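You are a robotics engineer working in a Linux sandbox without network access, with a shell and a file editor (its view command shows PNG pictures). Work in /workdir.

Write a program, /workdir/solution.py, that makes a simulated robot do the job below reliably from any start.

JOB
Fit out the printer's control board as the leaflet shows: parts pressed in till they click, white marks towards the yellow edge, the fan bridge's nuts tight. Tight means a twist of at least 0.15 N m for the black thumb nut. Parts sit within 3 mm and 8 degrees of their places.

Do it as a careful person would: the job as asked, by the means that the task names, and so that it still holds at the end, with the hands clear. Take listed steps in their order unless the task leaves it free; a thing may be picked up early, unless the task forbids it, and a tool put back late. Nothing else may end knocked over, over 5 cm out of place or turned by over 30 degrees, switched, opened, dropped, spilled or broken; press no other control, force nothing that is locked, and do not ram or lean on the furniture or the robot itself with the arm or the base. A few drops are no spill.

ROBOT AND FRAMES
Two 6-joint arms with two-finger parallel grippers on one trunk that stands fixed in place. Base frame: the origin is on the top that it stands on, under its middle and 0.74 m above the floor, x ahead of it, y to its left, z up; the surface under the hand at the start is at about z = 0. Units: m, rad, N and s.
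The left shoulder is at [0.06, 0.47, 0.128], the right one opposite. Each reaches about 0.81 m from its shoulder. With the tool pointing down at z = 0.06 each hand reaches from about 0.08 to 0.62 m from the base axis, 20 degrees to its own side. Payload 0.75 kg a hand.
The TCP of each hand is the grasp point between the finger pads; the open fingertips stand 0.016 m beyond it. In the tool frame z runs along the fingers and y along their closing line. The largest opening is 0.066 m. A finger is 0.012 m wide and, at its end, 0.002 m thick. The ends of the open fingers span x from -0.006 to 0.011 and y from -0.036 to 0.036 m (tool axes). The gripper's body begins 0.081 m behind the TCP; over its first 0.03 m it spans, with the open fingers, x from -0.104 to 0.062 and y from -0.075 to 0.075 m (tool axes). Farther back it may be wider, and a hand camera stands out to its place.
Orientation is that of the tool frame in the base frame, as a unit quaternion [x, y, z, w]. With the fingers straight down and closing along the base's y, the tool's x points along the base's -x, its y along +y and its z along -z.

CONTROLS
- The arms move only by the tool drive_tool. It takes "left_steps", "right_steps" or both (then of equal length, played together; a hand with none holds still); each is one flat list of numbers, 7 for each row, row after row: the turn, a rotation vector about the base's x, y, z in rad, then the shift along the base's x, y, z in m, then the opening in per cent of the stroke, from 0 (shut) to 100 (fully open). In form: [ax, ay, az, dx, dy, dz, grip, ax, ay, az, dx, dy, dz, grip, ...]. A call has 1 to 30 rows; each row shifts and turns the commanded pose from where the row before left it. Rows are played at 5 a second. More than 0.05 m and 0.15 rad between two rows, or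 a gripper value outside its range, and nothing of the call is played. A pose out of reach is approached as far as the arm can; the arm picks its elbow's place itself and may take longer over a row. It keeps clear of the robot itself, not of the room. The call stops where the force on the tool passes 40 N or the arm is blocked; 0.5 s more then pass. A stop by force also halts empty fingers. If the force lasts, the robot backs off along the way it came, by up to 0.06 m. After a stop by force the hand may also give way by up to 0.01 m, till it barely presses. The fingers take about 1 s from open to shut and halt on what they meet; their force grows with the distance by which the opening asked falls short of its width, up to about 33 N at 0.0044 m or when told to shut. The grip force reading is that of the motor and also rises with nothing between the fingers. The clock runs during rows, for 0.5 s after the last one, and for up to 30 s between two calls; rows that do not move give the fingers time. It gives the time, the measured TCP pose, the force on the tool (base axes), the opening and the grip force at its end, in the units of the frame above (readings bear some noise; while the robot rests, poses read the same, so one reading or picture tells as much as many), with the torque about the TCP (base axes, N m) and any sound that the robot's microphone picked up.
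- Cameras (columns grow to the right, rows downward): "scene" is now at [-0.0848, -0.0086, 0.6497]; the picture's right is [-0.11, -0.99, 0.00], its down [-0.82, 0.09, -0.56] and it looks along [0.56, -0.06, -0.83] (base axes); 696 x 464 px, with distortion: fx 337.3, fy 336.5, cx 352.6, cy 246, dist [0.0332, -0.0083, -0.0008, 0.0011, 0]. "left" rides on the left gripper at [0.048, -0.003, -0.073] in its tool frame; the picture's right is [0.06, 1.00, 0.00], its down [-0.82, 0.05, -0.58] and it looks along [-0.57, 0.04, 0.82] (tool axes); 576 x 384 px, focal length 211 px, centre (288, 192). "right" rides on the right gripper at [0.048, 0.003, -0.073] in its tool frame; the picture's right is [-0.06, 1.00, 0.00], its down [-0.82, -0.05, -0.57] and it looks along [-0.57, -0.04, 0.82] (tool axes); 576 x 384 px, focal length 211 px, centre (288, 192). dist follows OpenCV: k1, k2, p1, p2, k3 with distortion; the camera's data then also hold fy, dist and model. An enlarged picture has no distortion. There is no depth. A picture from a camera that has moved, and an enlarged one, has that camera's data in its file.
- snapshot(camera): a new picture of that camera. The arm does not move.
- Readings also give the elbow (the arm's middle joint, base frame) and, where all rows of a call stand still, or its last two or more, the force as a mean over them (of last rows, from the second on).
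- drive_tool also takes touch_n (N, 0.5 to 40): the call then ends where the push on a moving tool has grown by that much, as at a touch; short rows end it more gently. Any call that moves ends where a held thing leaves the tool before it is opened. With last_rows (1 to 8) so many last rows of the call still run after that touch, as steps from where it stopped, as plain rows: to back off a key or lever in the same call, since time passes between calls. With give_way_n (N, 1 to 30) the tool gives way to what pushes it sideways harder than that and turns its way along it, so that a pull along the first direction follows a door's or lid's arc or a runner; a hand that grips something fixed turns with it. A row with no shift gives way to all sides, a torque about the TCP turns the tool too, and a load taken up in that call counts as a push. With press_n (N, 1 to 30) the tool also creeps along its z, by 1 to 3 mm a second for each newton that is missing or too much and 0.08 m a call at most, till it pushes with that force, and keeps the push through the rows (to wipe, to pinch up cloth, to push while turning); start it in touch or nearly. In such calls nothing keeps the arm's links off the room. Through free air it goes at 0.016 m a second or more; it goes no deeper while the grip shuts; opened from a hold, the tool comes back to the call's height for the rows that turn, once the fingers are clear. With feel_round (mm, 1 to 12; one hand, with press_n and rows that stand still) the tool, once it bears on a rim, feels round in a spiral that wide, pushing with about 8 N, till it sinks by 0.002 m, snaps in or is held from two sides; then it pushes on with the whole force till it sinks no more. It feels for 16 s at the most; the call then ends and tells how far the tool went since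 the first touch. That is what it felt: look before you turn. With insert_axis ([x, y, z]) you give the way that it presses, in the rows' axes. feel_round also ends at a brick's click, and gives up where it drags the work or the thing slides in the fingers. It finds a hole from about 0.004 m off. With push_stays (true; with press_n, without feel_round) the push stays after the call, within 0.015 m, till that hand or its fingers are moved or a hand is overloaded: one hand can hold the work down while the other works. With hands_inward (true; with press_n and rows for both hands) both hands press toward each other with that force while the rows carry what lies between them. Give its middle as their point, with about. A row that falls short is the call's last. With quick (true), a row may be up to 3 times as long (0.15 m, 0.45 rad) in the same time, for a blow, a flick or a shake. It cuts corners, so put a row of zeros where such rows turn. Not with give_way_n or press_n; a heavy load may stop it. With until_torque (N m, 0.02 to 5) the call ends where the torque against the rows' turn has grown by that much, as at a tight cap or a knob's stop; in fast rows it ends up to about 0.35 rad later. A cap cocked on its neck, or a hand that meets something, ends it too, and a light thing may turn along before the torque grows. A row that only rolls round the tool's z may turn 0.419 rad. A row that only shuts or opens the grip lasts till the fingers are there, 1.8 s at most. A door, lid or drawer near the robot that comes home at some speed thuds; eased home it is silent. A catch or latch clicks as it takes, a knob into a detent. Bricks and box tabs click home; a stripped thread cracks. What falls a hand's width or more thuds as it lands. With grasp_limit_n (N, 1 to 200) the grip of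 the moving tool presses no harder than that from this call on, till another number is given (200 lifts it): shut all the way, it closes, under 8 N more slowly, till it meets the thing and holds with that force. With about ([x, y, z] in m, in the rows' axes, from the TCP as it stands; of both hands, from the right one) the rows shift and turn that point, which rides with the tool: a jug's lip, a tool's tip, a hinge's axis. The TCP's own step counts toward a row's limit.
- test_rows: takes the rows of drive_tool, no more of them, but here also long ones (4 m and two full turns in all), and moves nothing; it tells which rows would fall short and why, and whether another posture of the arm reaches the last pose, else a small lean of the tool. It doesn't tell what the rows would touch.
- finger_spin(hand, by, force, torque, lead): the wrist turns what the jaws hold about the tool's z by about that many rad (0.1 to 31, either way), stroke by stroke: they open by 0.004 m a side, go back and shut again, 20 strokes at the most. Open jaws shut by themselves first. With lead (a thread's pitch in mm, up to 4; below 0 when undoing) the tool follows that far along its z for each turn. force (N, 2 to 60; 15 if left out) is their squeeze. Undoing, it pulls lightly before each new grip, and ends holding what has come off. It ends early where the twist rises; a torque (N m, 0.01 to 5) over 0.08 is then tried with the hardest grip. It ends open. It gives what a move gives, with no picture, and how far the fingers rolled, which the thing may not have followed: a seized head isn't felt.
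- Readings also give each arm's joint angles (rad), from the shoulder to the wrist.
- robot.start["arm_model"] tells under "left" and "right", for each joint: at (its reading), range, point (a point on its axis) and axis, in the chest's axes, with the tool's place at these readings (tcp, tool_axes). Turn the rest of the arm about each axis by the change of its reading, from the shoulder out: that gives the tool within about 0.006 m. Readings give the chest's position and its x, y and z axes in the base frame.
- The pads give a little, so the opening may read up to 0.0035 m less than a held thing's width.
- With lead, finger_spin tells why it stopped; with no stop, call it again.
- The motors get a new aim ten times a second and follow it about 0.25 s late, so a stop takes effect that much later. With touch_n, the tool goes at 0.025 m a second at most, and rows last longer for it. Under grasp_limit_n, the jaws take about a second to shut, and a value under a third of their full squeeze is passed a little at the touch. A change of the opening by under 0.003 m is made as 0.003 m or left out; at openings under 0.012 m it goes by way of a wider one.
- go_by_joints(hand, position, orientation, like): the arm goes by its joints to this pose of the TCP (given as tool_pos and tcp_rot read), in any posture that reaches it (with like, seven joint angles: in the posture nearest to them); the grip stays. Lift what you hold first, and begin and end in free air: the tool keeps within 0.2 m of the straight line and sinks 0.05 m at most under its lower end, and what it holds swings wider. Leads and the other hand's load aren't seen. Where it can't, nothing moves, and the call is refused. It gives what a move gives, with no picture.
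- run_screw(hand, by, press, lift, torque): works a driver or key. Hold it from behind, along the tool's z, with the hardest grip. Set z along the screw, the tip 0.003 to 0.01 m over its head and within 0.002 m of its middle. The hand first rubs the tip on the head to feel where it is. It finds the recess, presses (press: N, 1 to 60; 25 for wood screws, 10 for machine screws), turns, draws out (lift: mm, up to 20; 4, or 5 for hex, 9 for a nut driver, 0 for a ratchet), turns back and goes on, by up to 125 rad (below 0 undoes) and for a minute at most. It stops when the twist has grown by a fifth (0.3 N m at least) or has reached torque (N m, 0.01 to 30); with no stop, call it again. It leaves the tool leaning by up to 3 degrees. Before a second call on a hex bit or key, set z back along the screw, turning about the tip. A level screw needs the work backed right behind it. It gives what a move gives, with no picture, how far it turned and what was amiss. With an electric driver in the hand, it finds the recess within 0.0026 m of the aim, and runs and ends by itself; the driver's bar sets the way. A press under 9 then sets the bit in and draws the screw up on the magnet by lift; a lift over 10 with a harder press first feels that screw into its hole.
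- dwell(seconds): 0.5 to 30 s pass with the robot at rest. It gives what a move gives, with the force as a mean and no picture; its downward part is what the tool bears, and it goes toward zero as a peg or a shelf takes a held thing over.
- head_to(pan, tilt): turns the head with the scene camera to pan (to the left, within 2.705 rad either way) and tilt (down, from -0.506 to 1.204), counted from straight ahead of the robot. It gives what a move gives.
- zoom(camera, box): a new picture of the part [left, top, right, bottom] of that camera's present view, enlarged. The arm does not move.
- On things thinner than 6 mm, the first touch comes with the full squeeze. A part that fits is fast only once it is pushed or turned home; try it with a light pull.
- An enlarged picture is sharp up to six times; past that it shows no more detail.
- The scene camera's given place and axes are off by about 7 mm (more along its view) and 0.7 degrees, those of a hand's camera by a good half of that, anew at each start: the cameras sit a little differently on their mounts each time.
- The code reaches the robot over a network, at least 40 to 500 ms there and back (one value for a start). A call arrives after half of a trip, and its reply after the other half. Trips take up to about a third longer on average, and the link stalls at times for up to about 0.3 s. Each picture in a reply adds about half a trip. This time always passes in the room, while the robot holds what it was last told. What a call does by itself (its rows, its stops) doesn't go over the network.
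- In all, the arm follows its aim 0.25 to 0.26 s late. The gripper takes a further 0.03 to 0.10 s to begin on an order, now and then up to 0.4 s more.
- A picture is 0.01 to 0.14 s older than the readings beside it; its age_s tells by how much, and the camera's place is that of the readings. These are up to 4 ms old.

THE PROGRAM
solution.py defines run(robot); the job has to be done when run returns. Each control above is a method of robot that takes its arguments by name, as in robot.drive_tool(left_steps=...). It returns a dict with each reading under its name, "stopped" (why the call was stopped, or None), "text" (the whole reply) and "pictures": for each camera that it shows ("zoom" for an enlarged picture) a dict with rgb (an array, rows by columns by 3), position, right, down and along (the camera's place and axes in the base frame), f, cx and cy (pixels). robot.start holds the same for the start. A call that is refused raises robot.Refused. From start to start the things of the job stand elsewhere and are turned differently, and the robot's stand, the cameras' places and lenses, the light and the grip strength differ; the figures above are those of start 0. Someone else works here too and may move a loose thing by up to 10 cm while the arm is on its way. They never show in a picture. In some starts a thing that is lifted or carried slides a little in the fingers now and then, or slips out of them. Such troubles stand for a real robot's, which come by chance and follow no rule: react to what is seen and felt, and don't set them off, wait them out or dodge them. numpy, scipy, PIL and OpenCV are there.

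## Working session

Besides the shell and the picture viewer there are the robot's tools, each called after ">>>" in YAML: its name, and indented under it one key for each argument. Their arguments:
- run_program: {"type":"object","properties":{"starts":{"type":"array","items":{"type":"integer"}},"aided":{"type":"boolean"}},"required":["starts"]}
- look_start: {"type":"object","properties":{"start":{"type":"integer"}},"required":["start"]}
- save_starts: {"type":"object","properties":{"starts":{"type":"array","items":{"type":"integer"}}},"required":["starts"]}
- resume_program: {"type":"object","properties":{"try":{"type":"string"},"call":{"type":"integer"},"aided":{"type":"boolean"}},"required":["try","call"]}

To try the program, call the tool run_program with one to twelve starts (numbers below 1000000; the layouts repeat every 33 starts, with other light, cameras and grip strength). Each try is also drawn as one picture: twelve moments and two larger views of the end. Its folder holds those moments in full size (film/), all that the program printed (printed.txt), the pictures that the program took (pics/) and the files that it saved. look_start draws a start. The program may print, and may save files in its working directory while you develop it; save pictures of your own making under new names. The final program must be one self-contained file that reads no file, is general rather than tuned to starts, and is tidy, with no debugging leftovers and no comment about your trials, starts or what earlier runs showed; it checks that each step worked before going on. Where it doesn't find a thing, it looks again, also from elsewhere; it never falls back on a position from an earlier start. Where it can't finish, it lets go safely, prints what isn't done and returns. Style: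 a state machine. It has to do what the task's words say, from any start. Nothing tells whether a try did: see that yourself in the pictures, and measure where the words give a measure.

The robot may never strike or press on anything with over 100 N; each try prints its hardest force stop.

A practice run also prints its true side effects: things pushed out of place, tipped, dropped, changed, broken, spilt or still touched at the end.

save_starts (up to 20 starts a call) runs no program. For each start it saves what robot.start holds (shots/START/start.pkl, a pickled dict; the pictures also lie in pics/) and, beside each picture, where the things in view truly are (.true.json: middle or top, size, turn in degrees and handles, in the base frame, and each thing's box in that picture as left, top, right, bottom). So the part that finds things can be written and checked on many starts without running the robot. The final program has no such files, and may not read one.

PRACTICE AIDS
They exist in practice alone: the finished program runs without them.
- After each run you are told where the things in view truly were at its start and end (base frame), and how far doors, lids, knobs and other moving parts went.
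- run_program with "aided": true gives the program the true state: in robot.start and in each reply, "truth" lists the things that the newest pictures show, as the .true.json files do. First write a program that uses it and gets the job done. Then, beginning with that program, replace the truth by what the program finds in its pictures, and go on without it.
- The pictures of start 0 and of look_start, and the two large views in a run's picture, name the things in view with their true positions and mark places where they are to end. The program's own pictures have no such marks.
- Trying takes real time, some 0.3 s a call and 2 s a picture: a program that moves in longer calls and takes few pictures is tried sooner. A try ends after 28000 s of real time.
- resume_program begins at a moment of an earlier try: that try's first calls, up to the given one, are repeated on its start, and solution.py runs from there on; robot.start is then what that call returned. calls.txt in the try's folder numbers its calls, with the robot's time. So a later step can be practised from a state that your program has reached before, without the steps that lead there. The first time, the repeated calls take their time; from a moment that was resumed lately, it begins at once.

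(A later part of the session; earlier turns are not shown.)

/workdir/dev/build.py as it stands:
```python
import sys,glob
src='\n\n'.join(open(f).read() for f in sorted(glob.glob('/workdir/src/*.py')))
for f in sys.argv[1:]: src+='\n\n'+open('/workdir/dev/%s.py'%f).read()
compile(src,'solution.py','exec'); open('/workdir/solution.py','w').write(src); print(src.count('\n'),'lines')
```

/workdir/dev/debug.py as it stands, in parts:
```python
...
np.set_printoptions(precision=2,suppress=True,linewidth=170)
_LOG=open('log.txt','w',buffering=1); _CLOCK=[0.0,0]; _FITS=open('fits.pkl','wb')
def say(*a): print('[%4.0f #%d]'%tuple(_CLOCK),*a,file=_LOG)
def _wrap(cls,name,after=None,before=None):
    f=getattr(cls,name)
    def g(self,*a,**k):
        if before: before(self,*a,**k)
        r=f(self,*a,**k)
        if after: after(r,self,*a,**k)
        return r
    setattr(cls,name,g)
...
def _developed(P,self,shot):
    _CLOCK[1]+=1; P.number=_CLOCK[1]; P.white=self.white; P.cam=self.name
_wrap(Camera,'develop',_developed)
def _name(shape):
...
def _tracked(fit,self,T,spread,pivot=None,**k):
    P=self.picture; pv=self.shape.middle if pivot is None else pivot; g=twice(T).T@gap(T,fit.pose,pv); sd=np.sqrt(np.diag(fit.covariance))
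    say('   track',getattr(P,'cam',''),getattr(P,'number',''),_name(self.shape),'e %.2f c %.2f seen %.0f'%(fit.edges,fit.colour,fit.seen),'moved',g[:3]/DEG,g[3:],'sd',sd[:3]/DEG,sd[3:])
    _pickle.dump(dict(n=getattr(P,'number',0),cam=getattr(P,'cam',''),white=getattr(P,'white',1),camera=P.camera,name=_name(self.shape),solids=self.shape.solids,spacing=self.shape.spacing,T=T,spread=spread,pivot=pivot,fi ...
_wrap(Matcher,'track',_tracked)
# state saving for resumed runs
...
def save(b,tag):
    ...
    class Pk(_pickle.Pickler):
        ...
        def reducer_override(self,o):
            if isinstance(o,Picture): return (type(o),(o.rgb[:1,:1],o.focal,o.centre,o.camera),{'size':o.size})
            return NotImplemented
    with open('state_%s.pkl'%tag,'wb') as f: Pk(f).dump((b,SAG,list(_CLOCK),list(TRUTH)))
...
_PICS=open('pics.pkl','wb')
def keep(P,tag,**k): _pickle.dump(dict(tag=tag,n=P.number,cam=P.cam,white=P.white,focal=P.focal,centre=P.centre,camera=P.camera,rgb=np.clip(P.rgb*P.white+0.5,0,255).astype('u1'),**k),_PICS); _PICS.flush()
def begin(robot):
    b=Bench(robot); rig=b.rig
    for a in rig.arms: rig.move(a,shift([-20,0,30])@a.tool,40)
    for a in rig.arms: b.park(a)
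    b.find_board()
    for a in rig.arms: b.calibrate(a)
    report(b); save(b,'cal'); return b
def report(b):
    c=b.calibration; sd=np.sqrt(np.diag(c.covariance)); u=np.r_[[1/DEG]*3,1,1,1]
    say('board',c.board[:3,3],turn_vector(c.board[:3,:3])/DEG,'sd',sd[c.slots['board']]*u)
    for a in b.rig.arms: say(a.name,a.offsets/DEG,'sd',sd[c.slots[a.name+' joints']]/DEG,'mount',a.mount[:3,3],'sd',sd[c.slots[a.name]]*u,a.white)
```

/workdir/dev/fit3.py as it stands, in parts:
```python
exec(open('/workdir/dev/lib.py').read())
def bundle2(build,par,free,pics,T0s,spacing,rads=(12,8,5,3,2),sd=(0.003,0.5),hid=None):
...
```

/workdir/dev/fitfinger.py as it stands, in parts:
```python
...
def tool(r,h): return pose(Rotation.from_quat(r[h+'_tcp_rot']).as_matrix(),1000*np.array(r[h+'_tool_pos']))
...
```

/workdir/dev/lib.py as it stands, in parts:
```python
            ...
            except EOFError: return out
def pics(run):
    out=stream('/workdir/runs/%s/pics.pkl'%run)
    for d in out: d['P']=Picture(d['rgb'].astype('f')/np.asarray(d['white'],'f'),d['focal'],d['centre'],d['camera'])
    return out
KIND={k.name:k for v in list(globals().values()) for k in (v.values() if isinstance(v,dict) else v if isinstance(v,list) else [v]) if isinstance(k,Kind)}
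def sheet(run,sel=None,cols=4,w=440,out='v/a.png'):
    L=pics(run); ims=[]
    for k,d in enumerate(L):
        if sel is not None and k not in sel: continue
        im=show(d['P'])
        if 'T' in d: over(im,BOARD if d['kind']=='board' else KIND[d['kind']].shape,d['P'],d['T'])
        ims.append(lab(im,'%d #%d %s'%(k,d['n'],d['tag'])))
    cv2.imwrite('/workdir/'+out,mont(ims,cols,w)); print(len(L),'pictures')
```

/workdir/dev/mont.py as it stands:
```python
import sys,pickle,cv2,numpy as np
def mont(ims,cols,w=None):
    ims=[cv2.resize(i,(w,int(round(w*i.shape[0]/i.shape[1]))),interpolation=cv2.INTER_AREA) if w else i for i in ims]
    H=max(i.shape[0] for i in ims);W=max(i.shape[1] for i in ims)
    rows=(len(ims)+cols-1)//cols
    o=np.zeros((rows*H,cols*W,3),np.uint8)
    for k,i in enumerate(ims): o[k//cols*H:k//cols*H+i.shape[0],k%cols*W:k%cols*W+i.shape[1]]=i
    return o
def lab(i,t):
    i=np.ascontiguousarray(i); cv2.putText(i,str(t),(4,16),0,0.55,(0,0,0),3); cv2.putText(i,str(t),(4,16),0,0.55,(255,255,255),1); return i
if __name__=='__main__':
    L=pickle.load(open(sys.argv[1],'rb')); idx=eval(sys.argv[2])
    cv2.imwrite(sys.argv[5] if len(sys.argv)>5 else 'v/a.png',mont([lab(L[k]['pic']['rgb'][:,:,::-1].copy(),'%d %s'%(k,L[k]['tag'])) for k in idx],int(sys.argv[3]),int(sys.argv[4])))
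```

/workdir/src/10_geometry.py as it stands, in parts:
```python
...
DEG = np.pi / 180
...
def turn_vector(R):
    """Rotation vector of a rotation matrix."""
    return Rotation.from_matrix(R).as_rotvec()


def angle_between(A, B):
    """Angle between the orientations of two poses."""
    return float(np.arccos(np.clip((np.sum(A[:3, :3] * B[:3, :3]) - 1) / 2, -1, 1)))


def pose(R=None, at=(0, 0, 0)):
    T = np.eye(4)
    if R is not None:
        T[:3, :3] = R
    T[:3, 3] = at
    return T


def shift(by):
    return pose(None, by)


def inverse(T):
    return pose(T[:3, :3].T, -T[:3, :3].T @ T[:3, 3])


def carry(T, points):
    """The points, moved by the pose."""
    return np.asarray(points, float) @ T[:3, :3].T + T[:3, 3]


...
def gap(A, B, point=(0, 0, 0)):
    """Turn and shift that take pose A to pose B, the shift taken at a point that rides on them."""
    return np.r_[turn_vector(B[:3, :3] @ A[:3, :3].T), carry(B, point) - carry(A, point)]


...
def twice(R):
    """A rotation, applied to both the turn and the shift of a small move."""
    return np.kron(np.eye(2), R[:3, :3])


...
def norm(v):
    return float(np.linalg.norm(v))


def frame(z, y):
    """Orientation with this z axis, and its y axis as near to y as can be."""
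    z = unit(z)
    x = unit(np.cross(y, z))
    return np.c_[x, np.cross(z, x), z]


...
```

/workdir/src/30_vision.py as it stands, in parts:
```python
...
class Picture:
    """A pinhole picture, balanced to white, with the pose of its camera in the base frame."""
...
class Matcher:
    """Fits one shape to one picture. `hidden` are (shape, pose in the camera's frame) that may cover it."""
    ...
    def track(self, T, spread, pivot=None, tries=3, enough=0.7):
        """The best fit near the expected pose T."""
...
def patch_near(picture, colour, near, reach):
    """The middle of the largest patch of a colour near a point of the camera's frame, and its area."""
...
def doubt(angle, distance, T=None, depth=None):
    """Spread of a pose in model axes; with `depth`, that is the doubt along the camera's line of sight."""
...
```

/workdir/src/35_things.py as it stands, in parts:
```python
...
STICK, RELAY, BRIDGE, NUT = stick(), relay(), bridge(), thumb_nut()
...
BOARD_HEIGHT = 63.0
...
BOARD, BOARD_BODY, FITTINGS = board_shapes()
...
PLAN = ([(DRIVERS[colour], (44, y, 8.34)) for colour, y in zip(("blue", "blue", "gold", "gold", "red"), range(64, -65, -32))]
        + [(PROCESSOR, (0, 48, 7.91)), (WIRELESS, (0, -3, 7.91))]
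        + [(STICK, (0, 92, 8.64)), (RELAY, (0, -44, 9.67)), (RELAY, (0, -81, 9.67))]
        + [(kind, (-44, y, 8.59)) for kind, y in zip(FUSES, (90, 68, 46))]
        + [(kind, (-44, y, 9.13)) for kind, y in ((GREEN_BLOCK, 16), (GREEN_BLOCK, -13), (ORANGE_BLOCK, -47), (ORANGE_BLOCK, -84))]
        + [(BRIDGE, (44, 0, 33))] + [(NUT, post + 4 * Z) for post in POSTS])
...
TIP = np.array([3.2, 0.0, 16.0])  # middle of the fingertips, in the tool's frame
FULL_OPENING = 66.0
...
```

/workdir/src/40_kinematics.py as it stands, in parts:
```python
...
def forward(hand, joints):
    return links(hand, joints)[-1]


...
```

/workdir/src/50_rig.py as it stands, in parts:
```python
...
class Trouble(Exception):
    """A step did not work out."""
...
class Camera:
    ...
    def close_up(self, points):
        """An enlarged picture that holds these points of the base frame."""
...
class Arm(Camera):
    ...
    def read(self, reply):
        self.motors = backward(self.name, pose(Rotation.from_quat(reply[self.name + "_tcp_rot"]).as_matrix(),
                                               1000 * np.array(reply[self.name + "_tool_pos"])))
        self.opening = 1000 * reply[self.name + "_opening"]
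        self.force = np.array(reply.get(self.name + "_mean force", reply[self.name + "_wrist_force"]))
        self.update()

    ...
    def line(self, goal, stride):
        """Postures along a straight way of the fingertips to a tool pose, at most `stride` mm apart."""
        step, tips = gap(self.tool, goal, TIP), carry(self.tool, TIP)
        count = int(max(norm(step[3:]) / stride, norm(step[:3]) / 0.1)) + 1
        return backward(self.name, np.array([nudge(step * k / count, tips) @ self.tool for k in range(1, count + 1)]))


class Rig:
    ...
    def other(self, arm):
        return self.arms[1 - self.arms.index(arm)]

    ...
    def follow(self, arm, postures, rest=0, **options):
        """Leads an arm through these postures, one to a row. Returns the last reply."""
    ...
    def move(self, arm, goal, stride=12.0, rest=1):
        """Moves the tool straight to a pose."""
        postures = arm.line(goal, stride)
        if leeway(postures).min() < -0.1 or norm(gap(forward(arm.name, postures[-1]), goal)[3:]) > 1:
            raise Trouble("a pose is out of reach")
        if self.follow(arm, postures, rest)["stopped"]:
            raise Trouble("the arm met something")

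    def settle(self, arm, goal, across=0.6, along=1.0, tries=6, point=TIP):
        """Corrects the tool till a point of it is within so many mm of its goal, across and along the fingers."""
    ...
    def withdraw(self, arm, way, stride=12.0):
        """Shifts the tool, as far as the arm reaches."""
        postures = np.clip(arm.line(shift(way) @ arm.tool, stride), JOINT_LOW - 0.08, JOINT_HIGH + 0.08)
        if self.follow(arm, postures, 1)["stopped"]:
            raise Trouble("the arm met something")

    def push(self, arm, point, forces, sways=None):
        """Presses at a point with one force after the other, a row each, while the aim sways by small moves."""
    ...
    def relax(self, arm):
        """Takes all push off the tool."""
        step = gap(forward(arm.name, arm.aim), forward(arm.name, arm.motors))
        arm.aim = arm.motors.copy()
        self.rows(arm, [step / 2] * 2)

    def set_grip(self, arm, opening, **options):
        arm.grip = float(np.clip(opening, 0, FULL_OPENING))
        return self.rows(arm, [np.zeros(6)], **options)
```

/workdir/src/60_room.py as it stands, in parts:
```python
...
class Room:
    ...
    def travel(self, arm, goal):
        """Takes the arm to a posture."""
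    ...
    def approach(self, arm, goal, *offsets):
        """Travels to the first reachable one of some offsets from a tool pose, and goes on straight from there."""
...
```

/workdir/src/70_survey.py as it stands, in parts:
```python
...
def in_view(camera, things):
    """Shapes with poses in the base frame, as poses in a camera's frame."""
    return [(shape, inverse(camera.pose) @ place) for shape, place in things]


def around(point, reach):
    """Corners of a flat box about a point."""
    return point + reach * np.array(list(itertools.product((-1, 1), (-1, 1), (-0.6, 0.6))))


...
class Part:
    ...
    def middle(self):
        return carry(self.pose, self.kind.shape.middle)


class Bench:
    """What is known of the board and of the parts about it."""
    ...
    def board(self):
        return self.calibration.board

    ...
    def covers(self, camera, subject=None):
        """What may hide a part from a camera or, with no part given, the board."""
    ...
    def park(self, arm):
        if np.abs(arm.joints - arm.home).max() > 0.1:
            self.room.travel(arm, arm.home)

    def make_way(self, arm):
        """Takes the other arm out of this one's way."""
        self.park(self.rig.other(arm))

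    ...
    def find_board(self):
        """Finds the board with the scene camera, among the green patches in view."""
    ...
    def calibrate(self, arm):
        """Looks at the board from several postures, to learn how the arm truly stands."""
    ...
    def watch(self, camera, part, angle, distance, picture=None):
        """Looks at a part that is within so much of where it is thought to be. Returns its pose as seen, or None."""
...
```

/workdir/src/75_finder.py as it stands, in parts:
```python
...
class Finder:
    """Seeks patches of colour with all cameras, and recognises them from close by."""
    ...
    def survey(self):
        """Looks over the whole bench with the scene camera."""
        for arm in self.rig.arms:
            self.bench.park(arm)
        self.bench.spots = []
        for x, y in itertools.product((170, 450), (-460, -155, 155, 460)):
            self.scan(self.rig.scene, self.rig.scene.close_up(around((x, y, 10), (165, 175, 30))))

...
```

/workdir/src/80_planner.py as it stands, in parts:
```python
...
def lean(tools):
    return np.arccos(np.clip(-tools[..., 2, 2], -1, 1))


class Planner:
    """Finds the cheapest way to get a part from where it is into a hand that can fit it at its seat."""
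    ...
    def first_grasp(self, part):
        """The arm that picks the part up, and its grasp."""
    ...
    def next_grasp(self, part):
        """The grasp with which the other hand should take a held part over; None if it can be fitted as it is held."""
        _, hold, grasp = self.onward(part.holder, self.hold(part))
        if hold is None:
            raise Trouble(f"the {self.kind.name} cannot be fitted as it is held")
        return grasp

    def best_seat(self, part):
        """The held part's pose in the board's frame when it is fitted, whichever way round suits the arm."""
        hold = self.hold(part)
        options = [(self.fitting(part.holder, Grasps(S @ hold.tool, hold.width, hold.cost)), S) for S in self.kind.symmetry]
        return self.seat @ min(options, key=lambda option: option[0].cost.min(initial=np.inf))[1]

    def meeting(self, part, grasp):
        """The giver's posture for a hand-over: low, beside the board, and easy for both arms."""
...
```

```bash
cd /workdir; cat > src/90_job.py <<'E'
# ---------------------------------------------------------------------------------------------
# The job
# ---------------------------------------------------------------------------------------------

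class Job:
    """The state machine. Each state is a method that does one step, checks it, and returns the next state."""
    MOST_FAILURES = 10  # for one part

    def __init__(self, robot):
        self.bench = Bench(robot)
        self.rig, self.room, self.finder = self.bench.rig, self.bench.room, Finder(self.bench)
        self.todo = list(PLAN)
        self.part = self.planner = self.grasp = self.seat = self.last_seen = None
        self.failures, self.passes, self.clicks = 0, 0, 0

    def run(self, state):
        while state is not None:
            try:
                state = state()
            except Trouble as trouble:
                print(f"{state.__name__}: {trouble}")
                self.failures += 1
                state = self.recover if self.failures < self.MOST_FAILURES else self.give_up if state != self.give_up else None

    # ----- getting ready

    def prepare(self):
        bench = self.bench
        for arm in self.rig.arms:
            self.rig.follow(arm, arm.line(forward(arm.name, arm.home), 35), 1)
        bench.find_board()
        for arm in self.rig.arms:
            bench.calibrate(arm)
        self.finder.survey()
        return self.locate_bridge

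    def locate_bridge(self):
        """The bridge lies among the small parts, so the hands have to know where."""
        self.finder.find(BRIDGE)
        return self.begin_part

    def begin_part(self):
        if not self.todo:
            return self.finish
        self.planner = Planner(self.bench, *self.todo[0])
        self.part = self.last_seen = None
        self.failures = 0
        return self.find

    # ----- getting a part into the right hand, the right way round

    def find(self):
        self.part, self.passes = self.finder.find(self.planner.kind, self.last_seen), 0
        return self.pick

    def lose(self, why):
        """Forgets the part, but not where it was."""
        part, self.part = self.part, None
        self.last_seen = np.r_[part.middle[:2], BOARD_HEIGHT + 10 if self.over_board(part.middle) else 10]
        self.bench.parts.remove(part)
        if part.holder is not None:
            part.holder.load = None
        raise Trouble(f"the {part.kind.name} {why}")

    def over_board(self, point):
        return (np.abs(carry(inverse(self.bench.board), point)[:2]) < (70, 109)).all()

    def take(self, arm, grasp, back):
        """Closes a hand on the part, after a look from `back` mm short of it. Returns the part's pose in the hand."""
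        rig, part = self.rig, self.part
        goal = part.pose @ grasp.tool
        arm.grip = min(FULL_OPENING, grasp.width + 2 * SPARE)
        away = -goal[:3, 2]
        self.room.approach(arm, goal @ shift(-back * Z), *([30 * Z + 15 * away] * (part.holder is None)), 35 * away)
        seen = self.bench.watch(arm, part, 0.04, 3.0)
        if seen is None:
            rig.withdraw(arm, 40 * away)
            if part.holder is not None:
                raise Trouble(f"the other hand does not see the {part.kind.name}")
            self.lose("is not where it was")
        hold = inverse(part.pose) @ goal
        moved = gap(part.pose, seen, part.kind.shape.middle)
        if part.holder is None:
            part.place = seen
            if norm(moved[3:]) > 10 or norm(moved[:3]) > 15 * DEG:
                rig.withdraw(arm, 40 * away)
                raise Trouble(f"the {part.kind.name} has moved")
        rig.settle(arm, seen @ hold @ shift(-(back - 2) * Z), 1.2, 3.0, 2)
        rig.move(arm, seen @ hold, 5)
        rig.settle(arm, seen @ hold, 0.9, 0.8, 3)
        held = inverse(hold) @ shift(0 * Z)
        error = gap(seen @ hold, arm.tool, TIP)[3:] @ arm.tool[:3, :3]
        rig.set_grip(arm, 0)
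        if not -4.5 < arm.opening - grasp.width < 2.5 or arm.opening < 1:
            rig.set_grip(arm, grasp.width + 2 * SPARE + 3)
            rig.withdraw(arm, 45 * away)
            if part.holder is not None:
                raise Trouble(f"the other hand missed the {part.kind.name}")
            self.lose("was missed")
        return shift(-error * (1, 0, 1)) @ held

    def pick(self):
        part = self.part
        arm, grasp = self.planner.first_grasp(part)
        self.bench.make_way(arm)
        part.place, part.holder, arm.load = self.take(arm, grasp, 17), arm, part
        self.rig.withdraw(arm, 40 * Z, 8)
        return self.inspect

    def inspect(self):
        """Sees how the part sits in the hand, and decides how to go on."""
        self.measure_hold(0.07, 1.5)
        self.grasp = self.planner.next_grasp(self.part)
        if self.grasp is None:
            return self.insert
        if self.passes >= 5:
            raise Trouble(f"the {self.part.kind.name} does not come to sit well")
        return self.hand_over

    def measure_hold(self, angle, distance, picture=None):
        part, arm = self.part, self.part.holder
        if arm.opening < 1:
            self.lose("has slipped out")
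        seen = self.bench.watch(arm, part, angle, distance, picture)
        if seen is None:
            seen = self.bench.watch(arm, part, 0.2, 4.0)
        if seen is None and part.kind is not BRIDGE:
            picture = arm.close_up(around(carry(arm.tool, TIP), part.kind.shape.radius + 15))
            near, _ = patch_near(picture, part.kind.colour, carry(inverse(arm.mount), TIP), 30)
            fit = locate(picture, part.kind, near, self.bench.covers(arm, part))
            seen, part.sure = arm.pose @ fit.pose if fit.good else None, 0.0
        if seen is None:
            raise Trouble(f"the {part.kind.name} is not to be made out in the hand")
        part.place = inverse(arm.tool) @ seen

    def hand_over(self):
        part, grasp, giver = self.part, self.grasp, self.part.holder
        taker = self.rig.other(giver)
        self.passes += 1
        self.bench.make_way(giver)
        self.room.travel(giver, self.planner.meeting(part, grasp))
        held = self.take(taker, grasp, 20)
        self.rig.set_grip(giver, giver.opening + 1.2 + 2 * SPARE)
        part.place, part.holder, giver.load, taker.load = held, taker, None, part
        self.rig.withdraw(giver, -60 * giver.tool[:3, 2], 8)
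        return self.inspect

    # ----- fitting it

    def sight(self):
        """Sees the held part and its socket in one picture. Returns the seat's pose in the base frame."""
        bench, part, arm = self.bench, self.part, self.part.holder
        pivot = self.seat[:3, 3]
        picture = arm.close_up(np.vstack([around(carry(bench.board, pivot), 32), carry(part.pose, part.kind.shape.hull)]))
        self.measure_hold(0.03, 0.7, picture)
        spread = 1.5 * bench.calibration.spread(arm, pivot) + doubt(0.004, 1.0)
        fit = Matcher(picture, BOARD, None, bench.covers(arm)).track(inverse(arm.pose) @ bench.board, spread, pivot, 3, 0.5)
        if fit.edges < 0.35:
            raise Trouble("the socket is not to be made out")
        return arm.pose @ fit.pose @ self.seat

    def offset(self, socket):
        """The held part's turn from its seat, and where the end of its stem is from the socket's mouth."""
        end = (0, 0, -self.part.kind.stem)
        T = inverse(socket) @ self.part.pose
        return turn_vector(T[:3, :3]), carry(T, end)

    def insert(self):
        rig, part, arm = self.rig, self.part, self.part.holder
        stem, self.seat = part.kind.stem, self.planner.best_seat(part)

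        def hover(socket, height):
            return socket @ shift((stem + height) * Z) @ inverse(part.place)

        self.bench.make_way(arm)
        self.room.approach(arm, hover(self.bench.board @ self.seat, 7), 45 * Z, 25 * Z)
        self.clicks = rig.clicks
        for _ in range(6):
            socket = self.sight()
            end, down = carry(part.place, (0, 0, -stem)), -socket[:3, 2]
            rig.settle(arm, hover(socket, 2.5), 0.55, 1.5, 6, end)
            rig.move(arm, hover(socket, -1.5), 2)
            rig.push(arm, carry(arm.tool, end), [4 * down] * 3)
            socket = self.sight()
            turned, at = self.offset(socket)
            if at[2] < -1.2 or norm(at[:2]) + 10 * abs(turned[2]) < 1.1:
                for force in (10, 16, 22):
                    stopped = rig.push(arm, carry(arm.tool, end), [force * down] * 4)["stopped"]
                    if stopped or rig.clicks > self.clicks or self.offset(socket)[1][2] > -1.0 and force > 10:
                        break
                if rig.clicks > self.clicks or self.offset(socket)[1][2] < -2.5:
                    return self.release
            rig.relax(arm)
            rig.move(arm, hover(socket, 4), 3)
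        raise Trouble(f"the {part.kind.name} does not go in")

    def release(self):
        rig, part, arm = self.rig, self.part, self.part.holder
        rig.relax(arm)
        rig.set_grip(arm, arm.opening + 1.2 + 2 * RELEASE)
        part.place, part.holder, arm.load, self.arm = part.pose, None, None, arm
        rig.withdraw(arm, -22 * arm.tool[:3, 2], 5)
        return self.check

    def check(self):
        """Looks whether the part sits home; it is pressed on till it has clicked."""
        bench, rig, part, arm = self.bench, self.rig, self.part, self.arm
        pivot = self.seat[:3, 3]
        picture = arm.close_up(np.vstack([around(carry(bench.board, pivot), 32), carry(part.pose, part.kind.shape.hull)]))
        seen = bench.watch(arm, part, 0.04, 1.5, picture)
        if seen is None:
            rig.withdraw(arm, 40 * Z)
            self.lose("is not in its socket")
        part.place = seen
        hidden = bench.covers(arm) + in_view(arm, [(part.kind.body, seen)])
        spread = 1.5 * bench.calibration.spread(arm, pivot) + doubt(0.004, 1.0)
        fit = Matcher(picture, BOARD, None, hidden).track(inverse(arm.pose) @ bench.board, spread, pivot, 3, 0.5)
        self.error = error = gap(np.eye(4), inverse(arm.pose @ fit.pose @ self.seat) @ seen)
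        if norm(error[3:5]) > 2.5 or norm(error[:3]) > 14 * DEG:
            rig.withdraw(arm, 40 * Z)
            raise Trouble(f"the {part.kind.name} sits askew")
        if rig.clicks > self.clicks:
            rig.withdraw(arm, 30 * Z)
            bench.parts.remove(part)
            bench.fitted.append((part.kind, self.seat))
            self.todo.pop(0)
            return self.begin_part
        return self.press

    def press(self):
        """Presses the part home with the shut fingertips."""
        rig, part, arm = self.rig, self.part, self.arm
        top, down = carry(part.pose, part.kind.top), -self.bench.board[:3, 2]
        rig.set_grip(arm, 0)
        over = shift(top - carry(arm.tool, TIP)) @ arm.tool
        rig.move(arm, shift(4 * Z) @ over, 6)
        rig.settle(arm, shift(3 * Z) @ over, 0.8, 1.5, 3)
        rig.move(arm, shift(-1 * Z) @ over, 2)
        for force in (10, 17, 24, 30):
            if rig.push(arm, carry(arm.tool, TIP), [force * down] * 4)["stopped"] or rig.clicks > self.clicks:
                break
        rig.relax(arm)
        rig.withdraw(arm, 20 * Z, 6)
        rig.set_grip(arm, 30)
        if rig.clicks == self.clicks:
            raise Trouble(f"the {part.kind.name} does not click")
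        return self.check

    # ----- when things go wrong

    def recover(self):
        if self.bench.leaflet is None:
            return self.prepare
        if self.planner is None:
            return self.locate_bridge
        self.planner.whim, self.planner.targets = 0.15 * self.failures, {}
        for arm in self.rig.arms:
            self.rig.relax(arm)
        part = self.part
        if part is None:
            return self.find
        if part.holder is None:
            return self.pick
        taker = self.rig.other(part.holder)
        if norm(taker.tool[:3, 3] - part.middle) < 80:
            self.rig.set_grip(taker, max(taker.grip, taker.opening + 2 * SPARE))
            self.rig.withdraw(taker, -50 * taker.tool[:3, 2])
        elif self.over_board(part.middle):
            self.rig.withdraw(part.holder, 25 * Z)
        return self.inspect

    def give_up(self):
        print("Not done:", ", ".join(kind.name for kind, _ in self.todo))
        return None

    def finish(self):
        for arm in self.rig.arms:
            self.bench.park(arm)
        return None


def run(robot):
    job = Job(robot)
    job.run(job.prepare)
E
python3 - <<'E'
s=open('/workdir/dev/debug.py').read()
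a=s.index('def begin(robot)'); b=s.index('def report')
s=s[:a]+s[b:]
s=s.replace("    say('   track'","    if _VERBOSE[0]: say('   track'").replace("def say(","_VERBOSE=[False]\ndef say(")
a=s.index("    _pickle.dump(dict(n=getattr(P,'number',0),cam"); b=s.index("_wrap(Matcher,'track'")
s=s[:a]+"    _LAST[:]=[fit,self]\n"+s[b:]
s=s.replace("_VERBOSE=[False]","_VERBOSE=[False]; _LAST=[]").replace("; _FITS=open('fits.pkl','wb')","")
s=s.replace("P.cam=self.name\n","P.cam=self.name; _PIC[:]=[P]\n").replace("_LAST=[]","_LAST=[]; _PIC=[]")
s=s.replace("rgb=np.clip(P.rgb*P.white+0.5,0,255).astype('u1'),**k)","jpg=cv2.imencode('.jpg',np.clip(P.rgb*P.white+0.5,0,255).astype('u1'),[1,97,cv2.IMWRITE_JPEG_SAMPLING_FACTOR,cv2.IMWRITE_JPEG_SAMPLING_FACTOR_444])[1],**k)")
s=s.replace("            return NotImplemented","            if isinstance(o,Planner): return (type(o),(o.bench,o.kind,o.seat[:3,3]))\n            return NotImplemented")
s+='''
def _hid(h): return [(s.solids,p) for s,p in h]
def _watch(f):
    def g(self,camera,part,angle,distance,picture=None):
        before=part.pose; sure=part.sure; fits=[]; tr=Matcher.track
        def t(m,*a,**k): r=tr(m,*a,**k); fits.append(r); return r
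        Matcher.track=t
        try: r=f(self,camera,part,angle,distance,picture)
        finally: Matcher.track=tr
        fit=fits[0] if r is None else min(fits,key=lambda q:np.abs(camera.pose@q.pose-r).sum()); P=picture or _PIC[0]
        d=gap(np.eye(4),inverse(part.pose)@camera.pose@fit.pose,part.kind.shape.middle)
        say('  watch',camera.name,part.kind.name,'OK' if r is not None else 'BAD','e %.2f c %.2f seen %.0f sure %.0f'%(fit.edges,fit.colour,fit.seen,part.sure),'FLIP'*(angle_between(before,part.pose)>1),'moved',d[:3]/DEG,d[3:])
        keep(P,'watch' if r is not None else 'BAD',T=fit.pose,kind=part.kind.name,prior=inverse(camera.pose)@before,doubt=(angle,distance),hidden=_hid(self.covers(camera,part)))
        return r
    return g
Bench.watch=_watch(Bench.watch)
def _locate(f):
    def g(picture,kind,near,hidden):
        fit=f(picture,kind,near,hidden); T=picture.camera@fit.pose
        say('  locate',kind.name,'e %.2f c %.2f seen %.0f score %.0f'%(fit.edges,fit.colour,fit.seen,fit.score),carry(T,kind.shape.middle),'tilt %.0f'%(np.arccos(T[2,2])/DEG))
        keep(picture,'locate' if fit.good else 'no',T=fit.pose,kind=kind.name,near=near,hidden=_hid(hidden)); return fit
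    return g
locate=_locate(locate)
def _state(name):
    f=getattr(Job,name)
    def g(self):
        if name=='begin_part': save(self,str(len(PLAN)-len(self.todo)))
        say('STATE',name,self.todo[0][0].name if self.todo else '','cpu %.0f'%_time.process_time())
        try: return f(self)
        except Trouble as t: say('TROUBLE',t); raise
    g.__name__=name; setattr(Job,name,g)
for _n in 'prepare locate_bridge begin_part find pick inspect hand_over insert release check press recover give_up finish lay_bridge start_nut tighten put_down'.split():
    if hasattr(Job,_n): _state(_n)
_wrap(Finder,'examine',before=lambda s,spot:say(' examine',spot))
_wrap(Finder,'examine_bridge',lambda r,s,spot:(say(' bridge',spot,'e %.2f c %.2f'%(_LAST[0].edges,_LAST[0].colour),[p.middle for p in s.bench.parts if p.kind is BRIDGE]),keep(_PIC[0],'bridge',T=inverse(_PIC[0].camera)@s.bench.parts[-1].pose if s.bench.parts else _LAST[0].pose,kind=BRIDGE.name)))
_wrap(Finder,'look_around',lambda r,s,t:(say(' look around',t),keep(_PIC[0],'around')))
_wrap(Finder,'survey',lambda r,s:say(' survey',' '.join('%s(%.0f,%.0f):%.0f'%(q.colour,*q.at[:2],q.area) for q in s.bench.spots)))
def _g(g): return 'None' if g is None else 'z %s y %s tip %s w %.1f c %.2f'%(g.tool[:3,2],g.tool[:3,1],carry(g.tool,TIP),g.width,g.cost)
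_wrap(Planner,'first_grasp',lambda r,s,part:say(' first grasp',r[0].name,_g(r[1]),'lean %.0f'%(lean(part.pose@r[1].tool)/DEG)))
_wrap(Planner,'next_grasp',lambda r,s,part:say(' next grasp',_g(r),'| held',_g(s.hold(part)[0])))
_wrap(Planner,'meeting',lambda r,s,part,g:say(' meeting',forward(part.holder.name,r)[:3,3],r))
_wrap(Rig,'set_grip',lambda r,s,arm,o,**k:say('  grip',arm.name,'%.1f -> %.1f'%(o,arm.opening)))
_wrap(Rig,'settle',lambda r,s,arm,goal,across=0,along=0,tries=0,point=TIP:say('  settled',r,twice(goal).T@gap(goal,arm.tool,point)*np.r_[[1/DEG]*3,1,1,1]))
_SOCKET=[]
def _sighted(S,s):
    _SOCKET[:]=[S,s]; t,a=s.offset(S); fit=_LAST[0]; d=gap(s.bench.board@s.seat,S)
    say('  sight e %.2f seen %.0f'%(fit.edges,fit.seen),'board off',d[:3]/DEG,d[3:],'=> turn',t/DEG,'end',a); keep(_LAST[1].picture,'board',T=fit.pose,kind='board',hidden=_hid(_LAST[1].hidden))
_wrap(Job,'sight',_sighted)
def _pushed(r,s,arm,point,forces,sways=None):
    e=''
    if _SOCKET and _SOCKET[1].part is not None and _SOCKET[1].part.holder is arm: t,a=_SOCKET[1].offset(_SOCKET[0]); e='turn %s end %s'%(t/DEG,a)
    say('  push %.0f'%norm(forces[-1]),'F',arm.force,e or carry(arm.tool,TIP),'open %.1f'%arm.opening)
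_wrap(Rig,'push',_pushed)
_wrap(Job,'check',lambda r,s:say('  sits',s.error[:3]/DEG,s.error[3:]))
Job.check.__name__='check'
'''
open('/workdir/dev/debug.py','w').write(s)
s=open('/workdir/dev/lib.py').read()
s=s.replace("    for d in out: d['P']=Picture(d['rgb'].astype('f')/np.asarray(d['white'],'f'),d['focal'],d['centre'],d['camera'])\n    return out","    return [Lazy(d) for d in out]")
s=s.replace("def pics(run):","""class Lazy(dict):
    def __missing__(self,k):
        if k!='P': raise KeyError(k)
        return Picture((self['rgb'] if 'rgb' in self else cv2.imdecode(self['jpg'],1)).astype('f')/np.asarray(self['white'],'f'),self['focal'],self['centre'],self['camera'])
def pics(run):""")
s=s.replace("if sel is not None and k not in sel: continue","if sel is not None and not (sel(d) if callable(sel) else d['n'] in sel): continue").replace("'%d #%d %s'%(k,d['n'],d['tag'])","'#%d %s'%(d['n'],d['tag'])")
open('/workdir/dev/lib.py','w').write(s)
E
cat > dev/x6.py <<'E'
def run(robot):
    job=Job(robot); job.MOST_FAILURES=3
    s=int(os.getcwd().split('start')[-1])
    job.todo=[PLAN[k] for k in {0:(0,5),1:(2,10),2:(8,13),3:(7,15)}[s%4]]
    job.run(job.prepare)
E
python3 dev/build.py debug x6
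```

```text
2435 lines
```

>>> run_program:
  starts: [4,1,2,3]

```text
start 4: the program ran to its end; ended at 121 s after 62 calls; force stops 0; side effects: none; picture: runs/026_start4/film.png
truly, at the start (base frame, m): fan bridge middle [0.415, 0.232, 0.016], turned -86.0 degrees; blue driver module middle [0.339, 0.095, 0.016], turned 20.0 degrees; blue driver module middle [0.36, 0.235, 0.02], turned -90.0 degrees; gold driver module middle [0.6, 0.199, 0.012], turned 78.0 degrees; gold driver module middle [0.484, 0.233, 0.015], turned -13.0 degrees; red driver module middle [0.301, 0.137, 0.016], turned 113.0 degrees; processor module middle [0.484, 0.29, 0.015], turned -121.0 degrees; wireless module middle [0.338, 0.201, 0.015], turned 97.0 degrees; plug-in relay middle [0.192, 0.334, 0.012], turned -97.0 degrees; plug-in relay middle [0.197, 0.204, 0.016], turned 142.0 degrees; red fuse middle [0.355, -0.334, 0.011], turned 26.0 degrees; blue fuse middle [0.215, -0.339, 0.011], turned 143.0 degrees; yellow fuse middle [0.203, -0.301, 0.011], turned 112.0 degrees; green terminal block middle [0.354, -0.428, 0.01], turned 135.0 degrees; green terminal block middle [0.098, -0.259, 0.007], turned 7.0 degrees; orange terminal block middle [0.287, -0.226, 0.015], turned -62.0 degrees
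truly, at the end (base frame, m): fan bridge middle [0.415, 0.232, 0.016], turned -86.0 degrees; blue driver module middle [0.339, 0.095, 0.016], turned 20.0 degrees; blue driver module middle [0.36, 0.235, 0.02], turned -90.0 degrees; red driver module middle [0.301, 0.137, 0.016], turned 113.0 degrees; processor module middle [0.484, 0.29, 0.015], turned -121.0 degrees; wireless module middle [0.338, 0.201, 0.015], turned 97.0 degrees; plug-in relay middle [0.192, 0.334, 0.012], turned -97.0 degrees; plug-in relay middle [0.197, 0.204, 0.016], turned 142.0 degrees; red fuse middle [0.355, -0.334, 0.011], turned 26.0 degrees; blue fuse middle [0.215, -0.339, 0.011], turned 143.0 degrees; yellow fuse middle [0.203, -0.301, 0.011], turned 112.0 degrees; green terminal block middle [0.354, -0.428, 0.01], turned 135.0 degrees; green terminal block middle [0.098, -0.259, 0.007], turned 7.0 degrees; orange terminal block middle [0.287, -0.226, 0.015], turned -62.0 degrees; orange terminal block middle [0.343, -0.379, 0.015], turned -38.0 degrees; firmware dongle middle [0.245, -0.35, 0.028], turned -90.0 degrees
pick: there is no way to take the blue driver
pick: there is no way to take the blue driver
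pick: there is no way to take the blue driver
Not done: blue driver, processor

start 1: the program crashed; ended at 279 s after 149 calls; force stops 0; side effects: cb driver3 is still touched; picture: runs/026_start1/film.png
truly, at the start (base frame, m): fan bridge middle [0.453, 0.27, 0.016], turned 110.0 degrees; blue driver module middle [0.374, 0.331, 0.008], turned -167.0 degrees; blue driver module middle [0.283, 0.372, 0.012], turned 160.0 degrees; gold driver module middle [0.34, 0.174, 0.016], turned 57.0 degrees; gold driver module middle [0.32, 0.125, 0.016], turned 7.0 degrees; red driver module middle [0.36, 0.1, 0.02], turned -90.0 degrees; processor module middle [0.314, 0.24, 0.015], turned 77.0 degrees; wireless module middle [0.3, 0.175, 0.015], turned -90.0 degrees; plug-in relay middle [0.103, 0.311, 0.008], turned 54.0 degrees; plug-in relay middle [0.216, 0.197, 0.016], turned -122.0 degrees; red fuse middle [0.31, -0.229, 0.011], turned 153.0 degrees; blue fuse middle [0.203, -0.21, 0.011], turned 173.0 degrees; yellow fuse middle [0.343, -0.182, 0.011], turned -26.0 degrees; green terminal block middle [0.365, -0.353, 0.015], turned -115.0 degrees; green terminal block middle [0.064, -0.33, 0.007], turned 179.0 degrees; orange terminal block middle [0.144, -0.23, 0.007], turned 180.0 degrees
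truly, at the end (base frame, m): fan bridge middle [0.453, 0.27, 0.016], turned 110.0 degrees; blue driver module middle [0.374, 0.331, 0.008], turned -167.0 degrees; blue driver module middle [0.283, 0.372, 0.012], turned 160.0 degrees; gold driver module middle [0.34, 0.174, 0.016], turned 57.0 degrees; gold driver module middle [0.381, -0.052, 0.086], turned -90.0 degrees; red driver module middle [0.36, 0.1, 0.02], turned -90.0 degrees; processor module middle [0.314, 0.24, 0.015], turned 77.0 degrees; wireless module middle [0.3, 0.175, 0.015], turned -90.0 degrees; plug-in relay middle [0.103, 0.311, 0.008], turned 54.0 degrees; plug-in relay middle [0.216, 0.197, 0.016], turned -122.0 degrees; red fuse middle [0.31, -0.229, 0.011], turned 153.0 degrees; blue fuse middle [0.203, -0.21, 0.011], turned 173.0 degrees; yellow fuse middle [0.343, -0.182, 0.011], turned -26.0 degrees; green terminal block middle [0.365, -0.353, 0.015], turned -115.0 degrees; green terminal block middle [0.064, -0.33, 0.007], turned 179.0 degrees; orange terminal block middle [0.144, -0.23, 0.007], turned 180.0 degrees
pick: the gold driver is not where it was
Traceback (most recent call last):
  File "solution.py", line 2435, in run
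    job.run(job.prepare)
    ~~~~~~~^^^^^^^^^^^^^
  File "solution.py", line 2035, in run
    state = state()
  File "solution.py", line 2402, in g
    try: return f(self)
                ~^^^^^^
  File "solution.py", line 2195, in insert
    socket = self.sight()
  File "solution.py", line 2314, in g
    r=f(self,*a,**k)
  File "solution.py", line 2173, in sight
    fit = Matcher(picture, BOARD, None, bench.covers(arm)).track(inverse(arm.pose) @ bench.board, spread, pivot, 3, 0.5)
  File "solution.py", line 2315, in g
    if after: after(r,self,*a,**k)
              ~~~~~^^^^^^^^^^^^^^^
TypeError: _tracked() takes from 4 to 5 positional arguments but 7 were given

start 2: the program ran to its end; ended at 98 s after 59 calls; force stops 0; side effects: none; picture: runs/026_start2/film.png
truly, at the start (base frame, m): fan bridge middle [0.447, 0.279, 0.016], turned -92.0 degrees; blue driver module middle [0.317, 0.177, 0.016], turned -147.0 degrees; blue driver module middle [0.298, 0.131, 0.016], turned 3.0 degrees; gold driver module middle [0.36, 0.24, 0.02], turned -90.0 degrees; gold driver module middle [0.339, 0.297, 0.016], turned -44.0 degrees; red driver module middle [0.294, 0.239, 0.016], turned 87.0 degrees; processor module middle [0.36, 0.348, 0.015], turned 102.0 degrees; wireless module middle [0.3, 0.363, 0.015], turned 42.0 degrees; plug-in relay middle [0.229, 0.365, 0.016], turned 83.0 degrees; plug-in relay middle [0.109, 0.226, 0.008], turned 176.0 degrees; red fuse middle [0.337, -0.451, 0.003], turned -105.0 degrees; blue fuse middle [0.333, -0.326, 0.011], turned -152.0 degrees; yellow fuse middle [0.122, -0.226, 0.003], turned 161.0 degrees; green terminal block middle [0.091, -0.163, 0.007], turned -84.0 degrees; green terminal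 block middle [0.271, -0.2, 0.015], turned 33.0 degrees; orange terminal block middle [0.215, -0.227, 0.015], turned -75.0 degrees
truly, at the end (base frame, m): fan bridge middle [0.447, 0.279, 0.016], turned -92.0 degrees; blue driver module middle [0.317, 0.177, 0.016], turned -147.0 degrees; blue driver module middle [0.298, 0.131, 0.016], turned 3.0 degrees; gold driver module middle [0.36, 0.24, 0.02], turned -90.0 degrees; gold driver module middle [0.339, 0.297, 0.016], turned -44.0 degrees; red driver module middle [0.294, 0.239, 0.016], turned 87.0 degrees; processor module middle [0.36, 0.348, 0.015], turned 102.0 degrees; wireless module middle [0.3, 0.363, 0.015], turned 42.0 degrees; plug-in relay middle [0.229, 0.365, 0.016], turned 83.0 degrees; plug-in relay middle [0.109, 0.226, 0.008], turned 176.0 degrees; red fuse middle [0.337, -0.451, 0.003], turned -105.0 degrees; blue fuse middle [0.333, -0.326, 0.011], turned -152.0 degrees; yellow fuse middle [0.122, -0.226, 0.003], turned 161.0 degrees; green terminal block middle [0.091, -0.163, 0.007], turned -84.0 degrees; green terminal block middle [0.271, -0.2, 0.015], turned 33.0 degrees; orange terminal block middle [0.215, -0.227, 0.015], turned -75.0 degrees
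pick: there is no way to take the relay
pick: there is no way to take the relay
pick: there is no way to take the relay
Not done: relay, green terminal block

start 3: the program ran to its end; ended at 117 s after 73 calls; force stops 0; side effects: none; picture: runs/026_start3/film.png
truly, at the start (base frame, m): fan bridge middle [0.435, 0.245, 0.016], turned -90.0 degrees; blue driver module middle [0.36, 0.33, 0.02], turned -90.0 degrees; blue driver module middle [0.492, 0.291, 0.013], turned -3.0 degrees; gold driver module middle [0.319, 0.148, 0.016], turned -100.0 degrees; gold driver module middle [0.337, 0.206, 0.016], turned 99.0 degrees; red driver module middle [0.493, 0.231, 0.012], turned -11.0 degrees; processor module middle [0.316, 0.279, 0.015], turned -76.0 degrees; wireless module middle [0.3, 0.225, 0.015], turned -90.0 degrees; plug-in relay middle [0.22, 0.362, 0.016], turned -146.0 degrees; plug-in relay middle [0.175, 0.137, 0.01], turned 112.0 degrees; red fuse middle [0.108, -0.128, 0.003], turned -43.0 degrees; blue fuse middle [0.202, -0.221, 0.011], turned -170.0 degrees; yellow fuse middle [0.367, -0.349, 0.011], turned -118.0 degrees; green terminal block middle [0.196, -0.429, 0.007], turned -121.0 degrees; green terminal block middle [0.113, -0.188, 0.007], turned 88.0 degrees; orange terminal block middle [0.205, -0.36, 0.015], turned -163.0 degrees
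truly, at the end (base frame, m): fan bridge middle [0.435, 0.245, 0.016], turned -90.0 degrees; blue driver module middle [0.36, 0.33, 0.02], turned -90.0 degrees; blue driver module middle [0.492, 0.291, 0.013], turned -3.0 degrees; gold driver module middle [0.319, 0.148, 0.016], turned -100.0 degrees; gold driver module middle [0.337, 0.206, 0.016], turned 99.0 degrees; red driver module middle [0.493, 0.231, 0.012], turned -11.0 degrees; processor module middle [0.316, 0.279, 0.015], turned -76.0 degrees; wireless module middle [0.3, 0.225, 0.015], turned -90.0 degrees; plug-in relay middle [0.22, 0.362, 0.016], turned -146.0 degrees; plug-in relay middle [0.175, 0.137, 0.01], turned 112.0 degrees; red fuse middle [0.108, -0.128, 0.003], turned -43.0 degrees; blue fuse middle [0.202, -0.221, 0.011], turned -170.0 degrees; yellow fuse middle [0.367, -0.349, 0.011], turned -118.0 degrees; green terminal block middle [0.196, -0.429, 0.007], turned -121.0 degrees; green terminal block middle [0.113, -0.188, 0.007], turned 88.0 degrees; orange terminal block middle [0.205, -0.36, 0.015], turned -163.0 degrees
pick: there is no way to take the stick
pick: there is no way to take the stick
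pick: there is no way to take the stick
Not done: stick, orange terminal block
```

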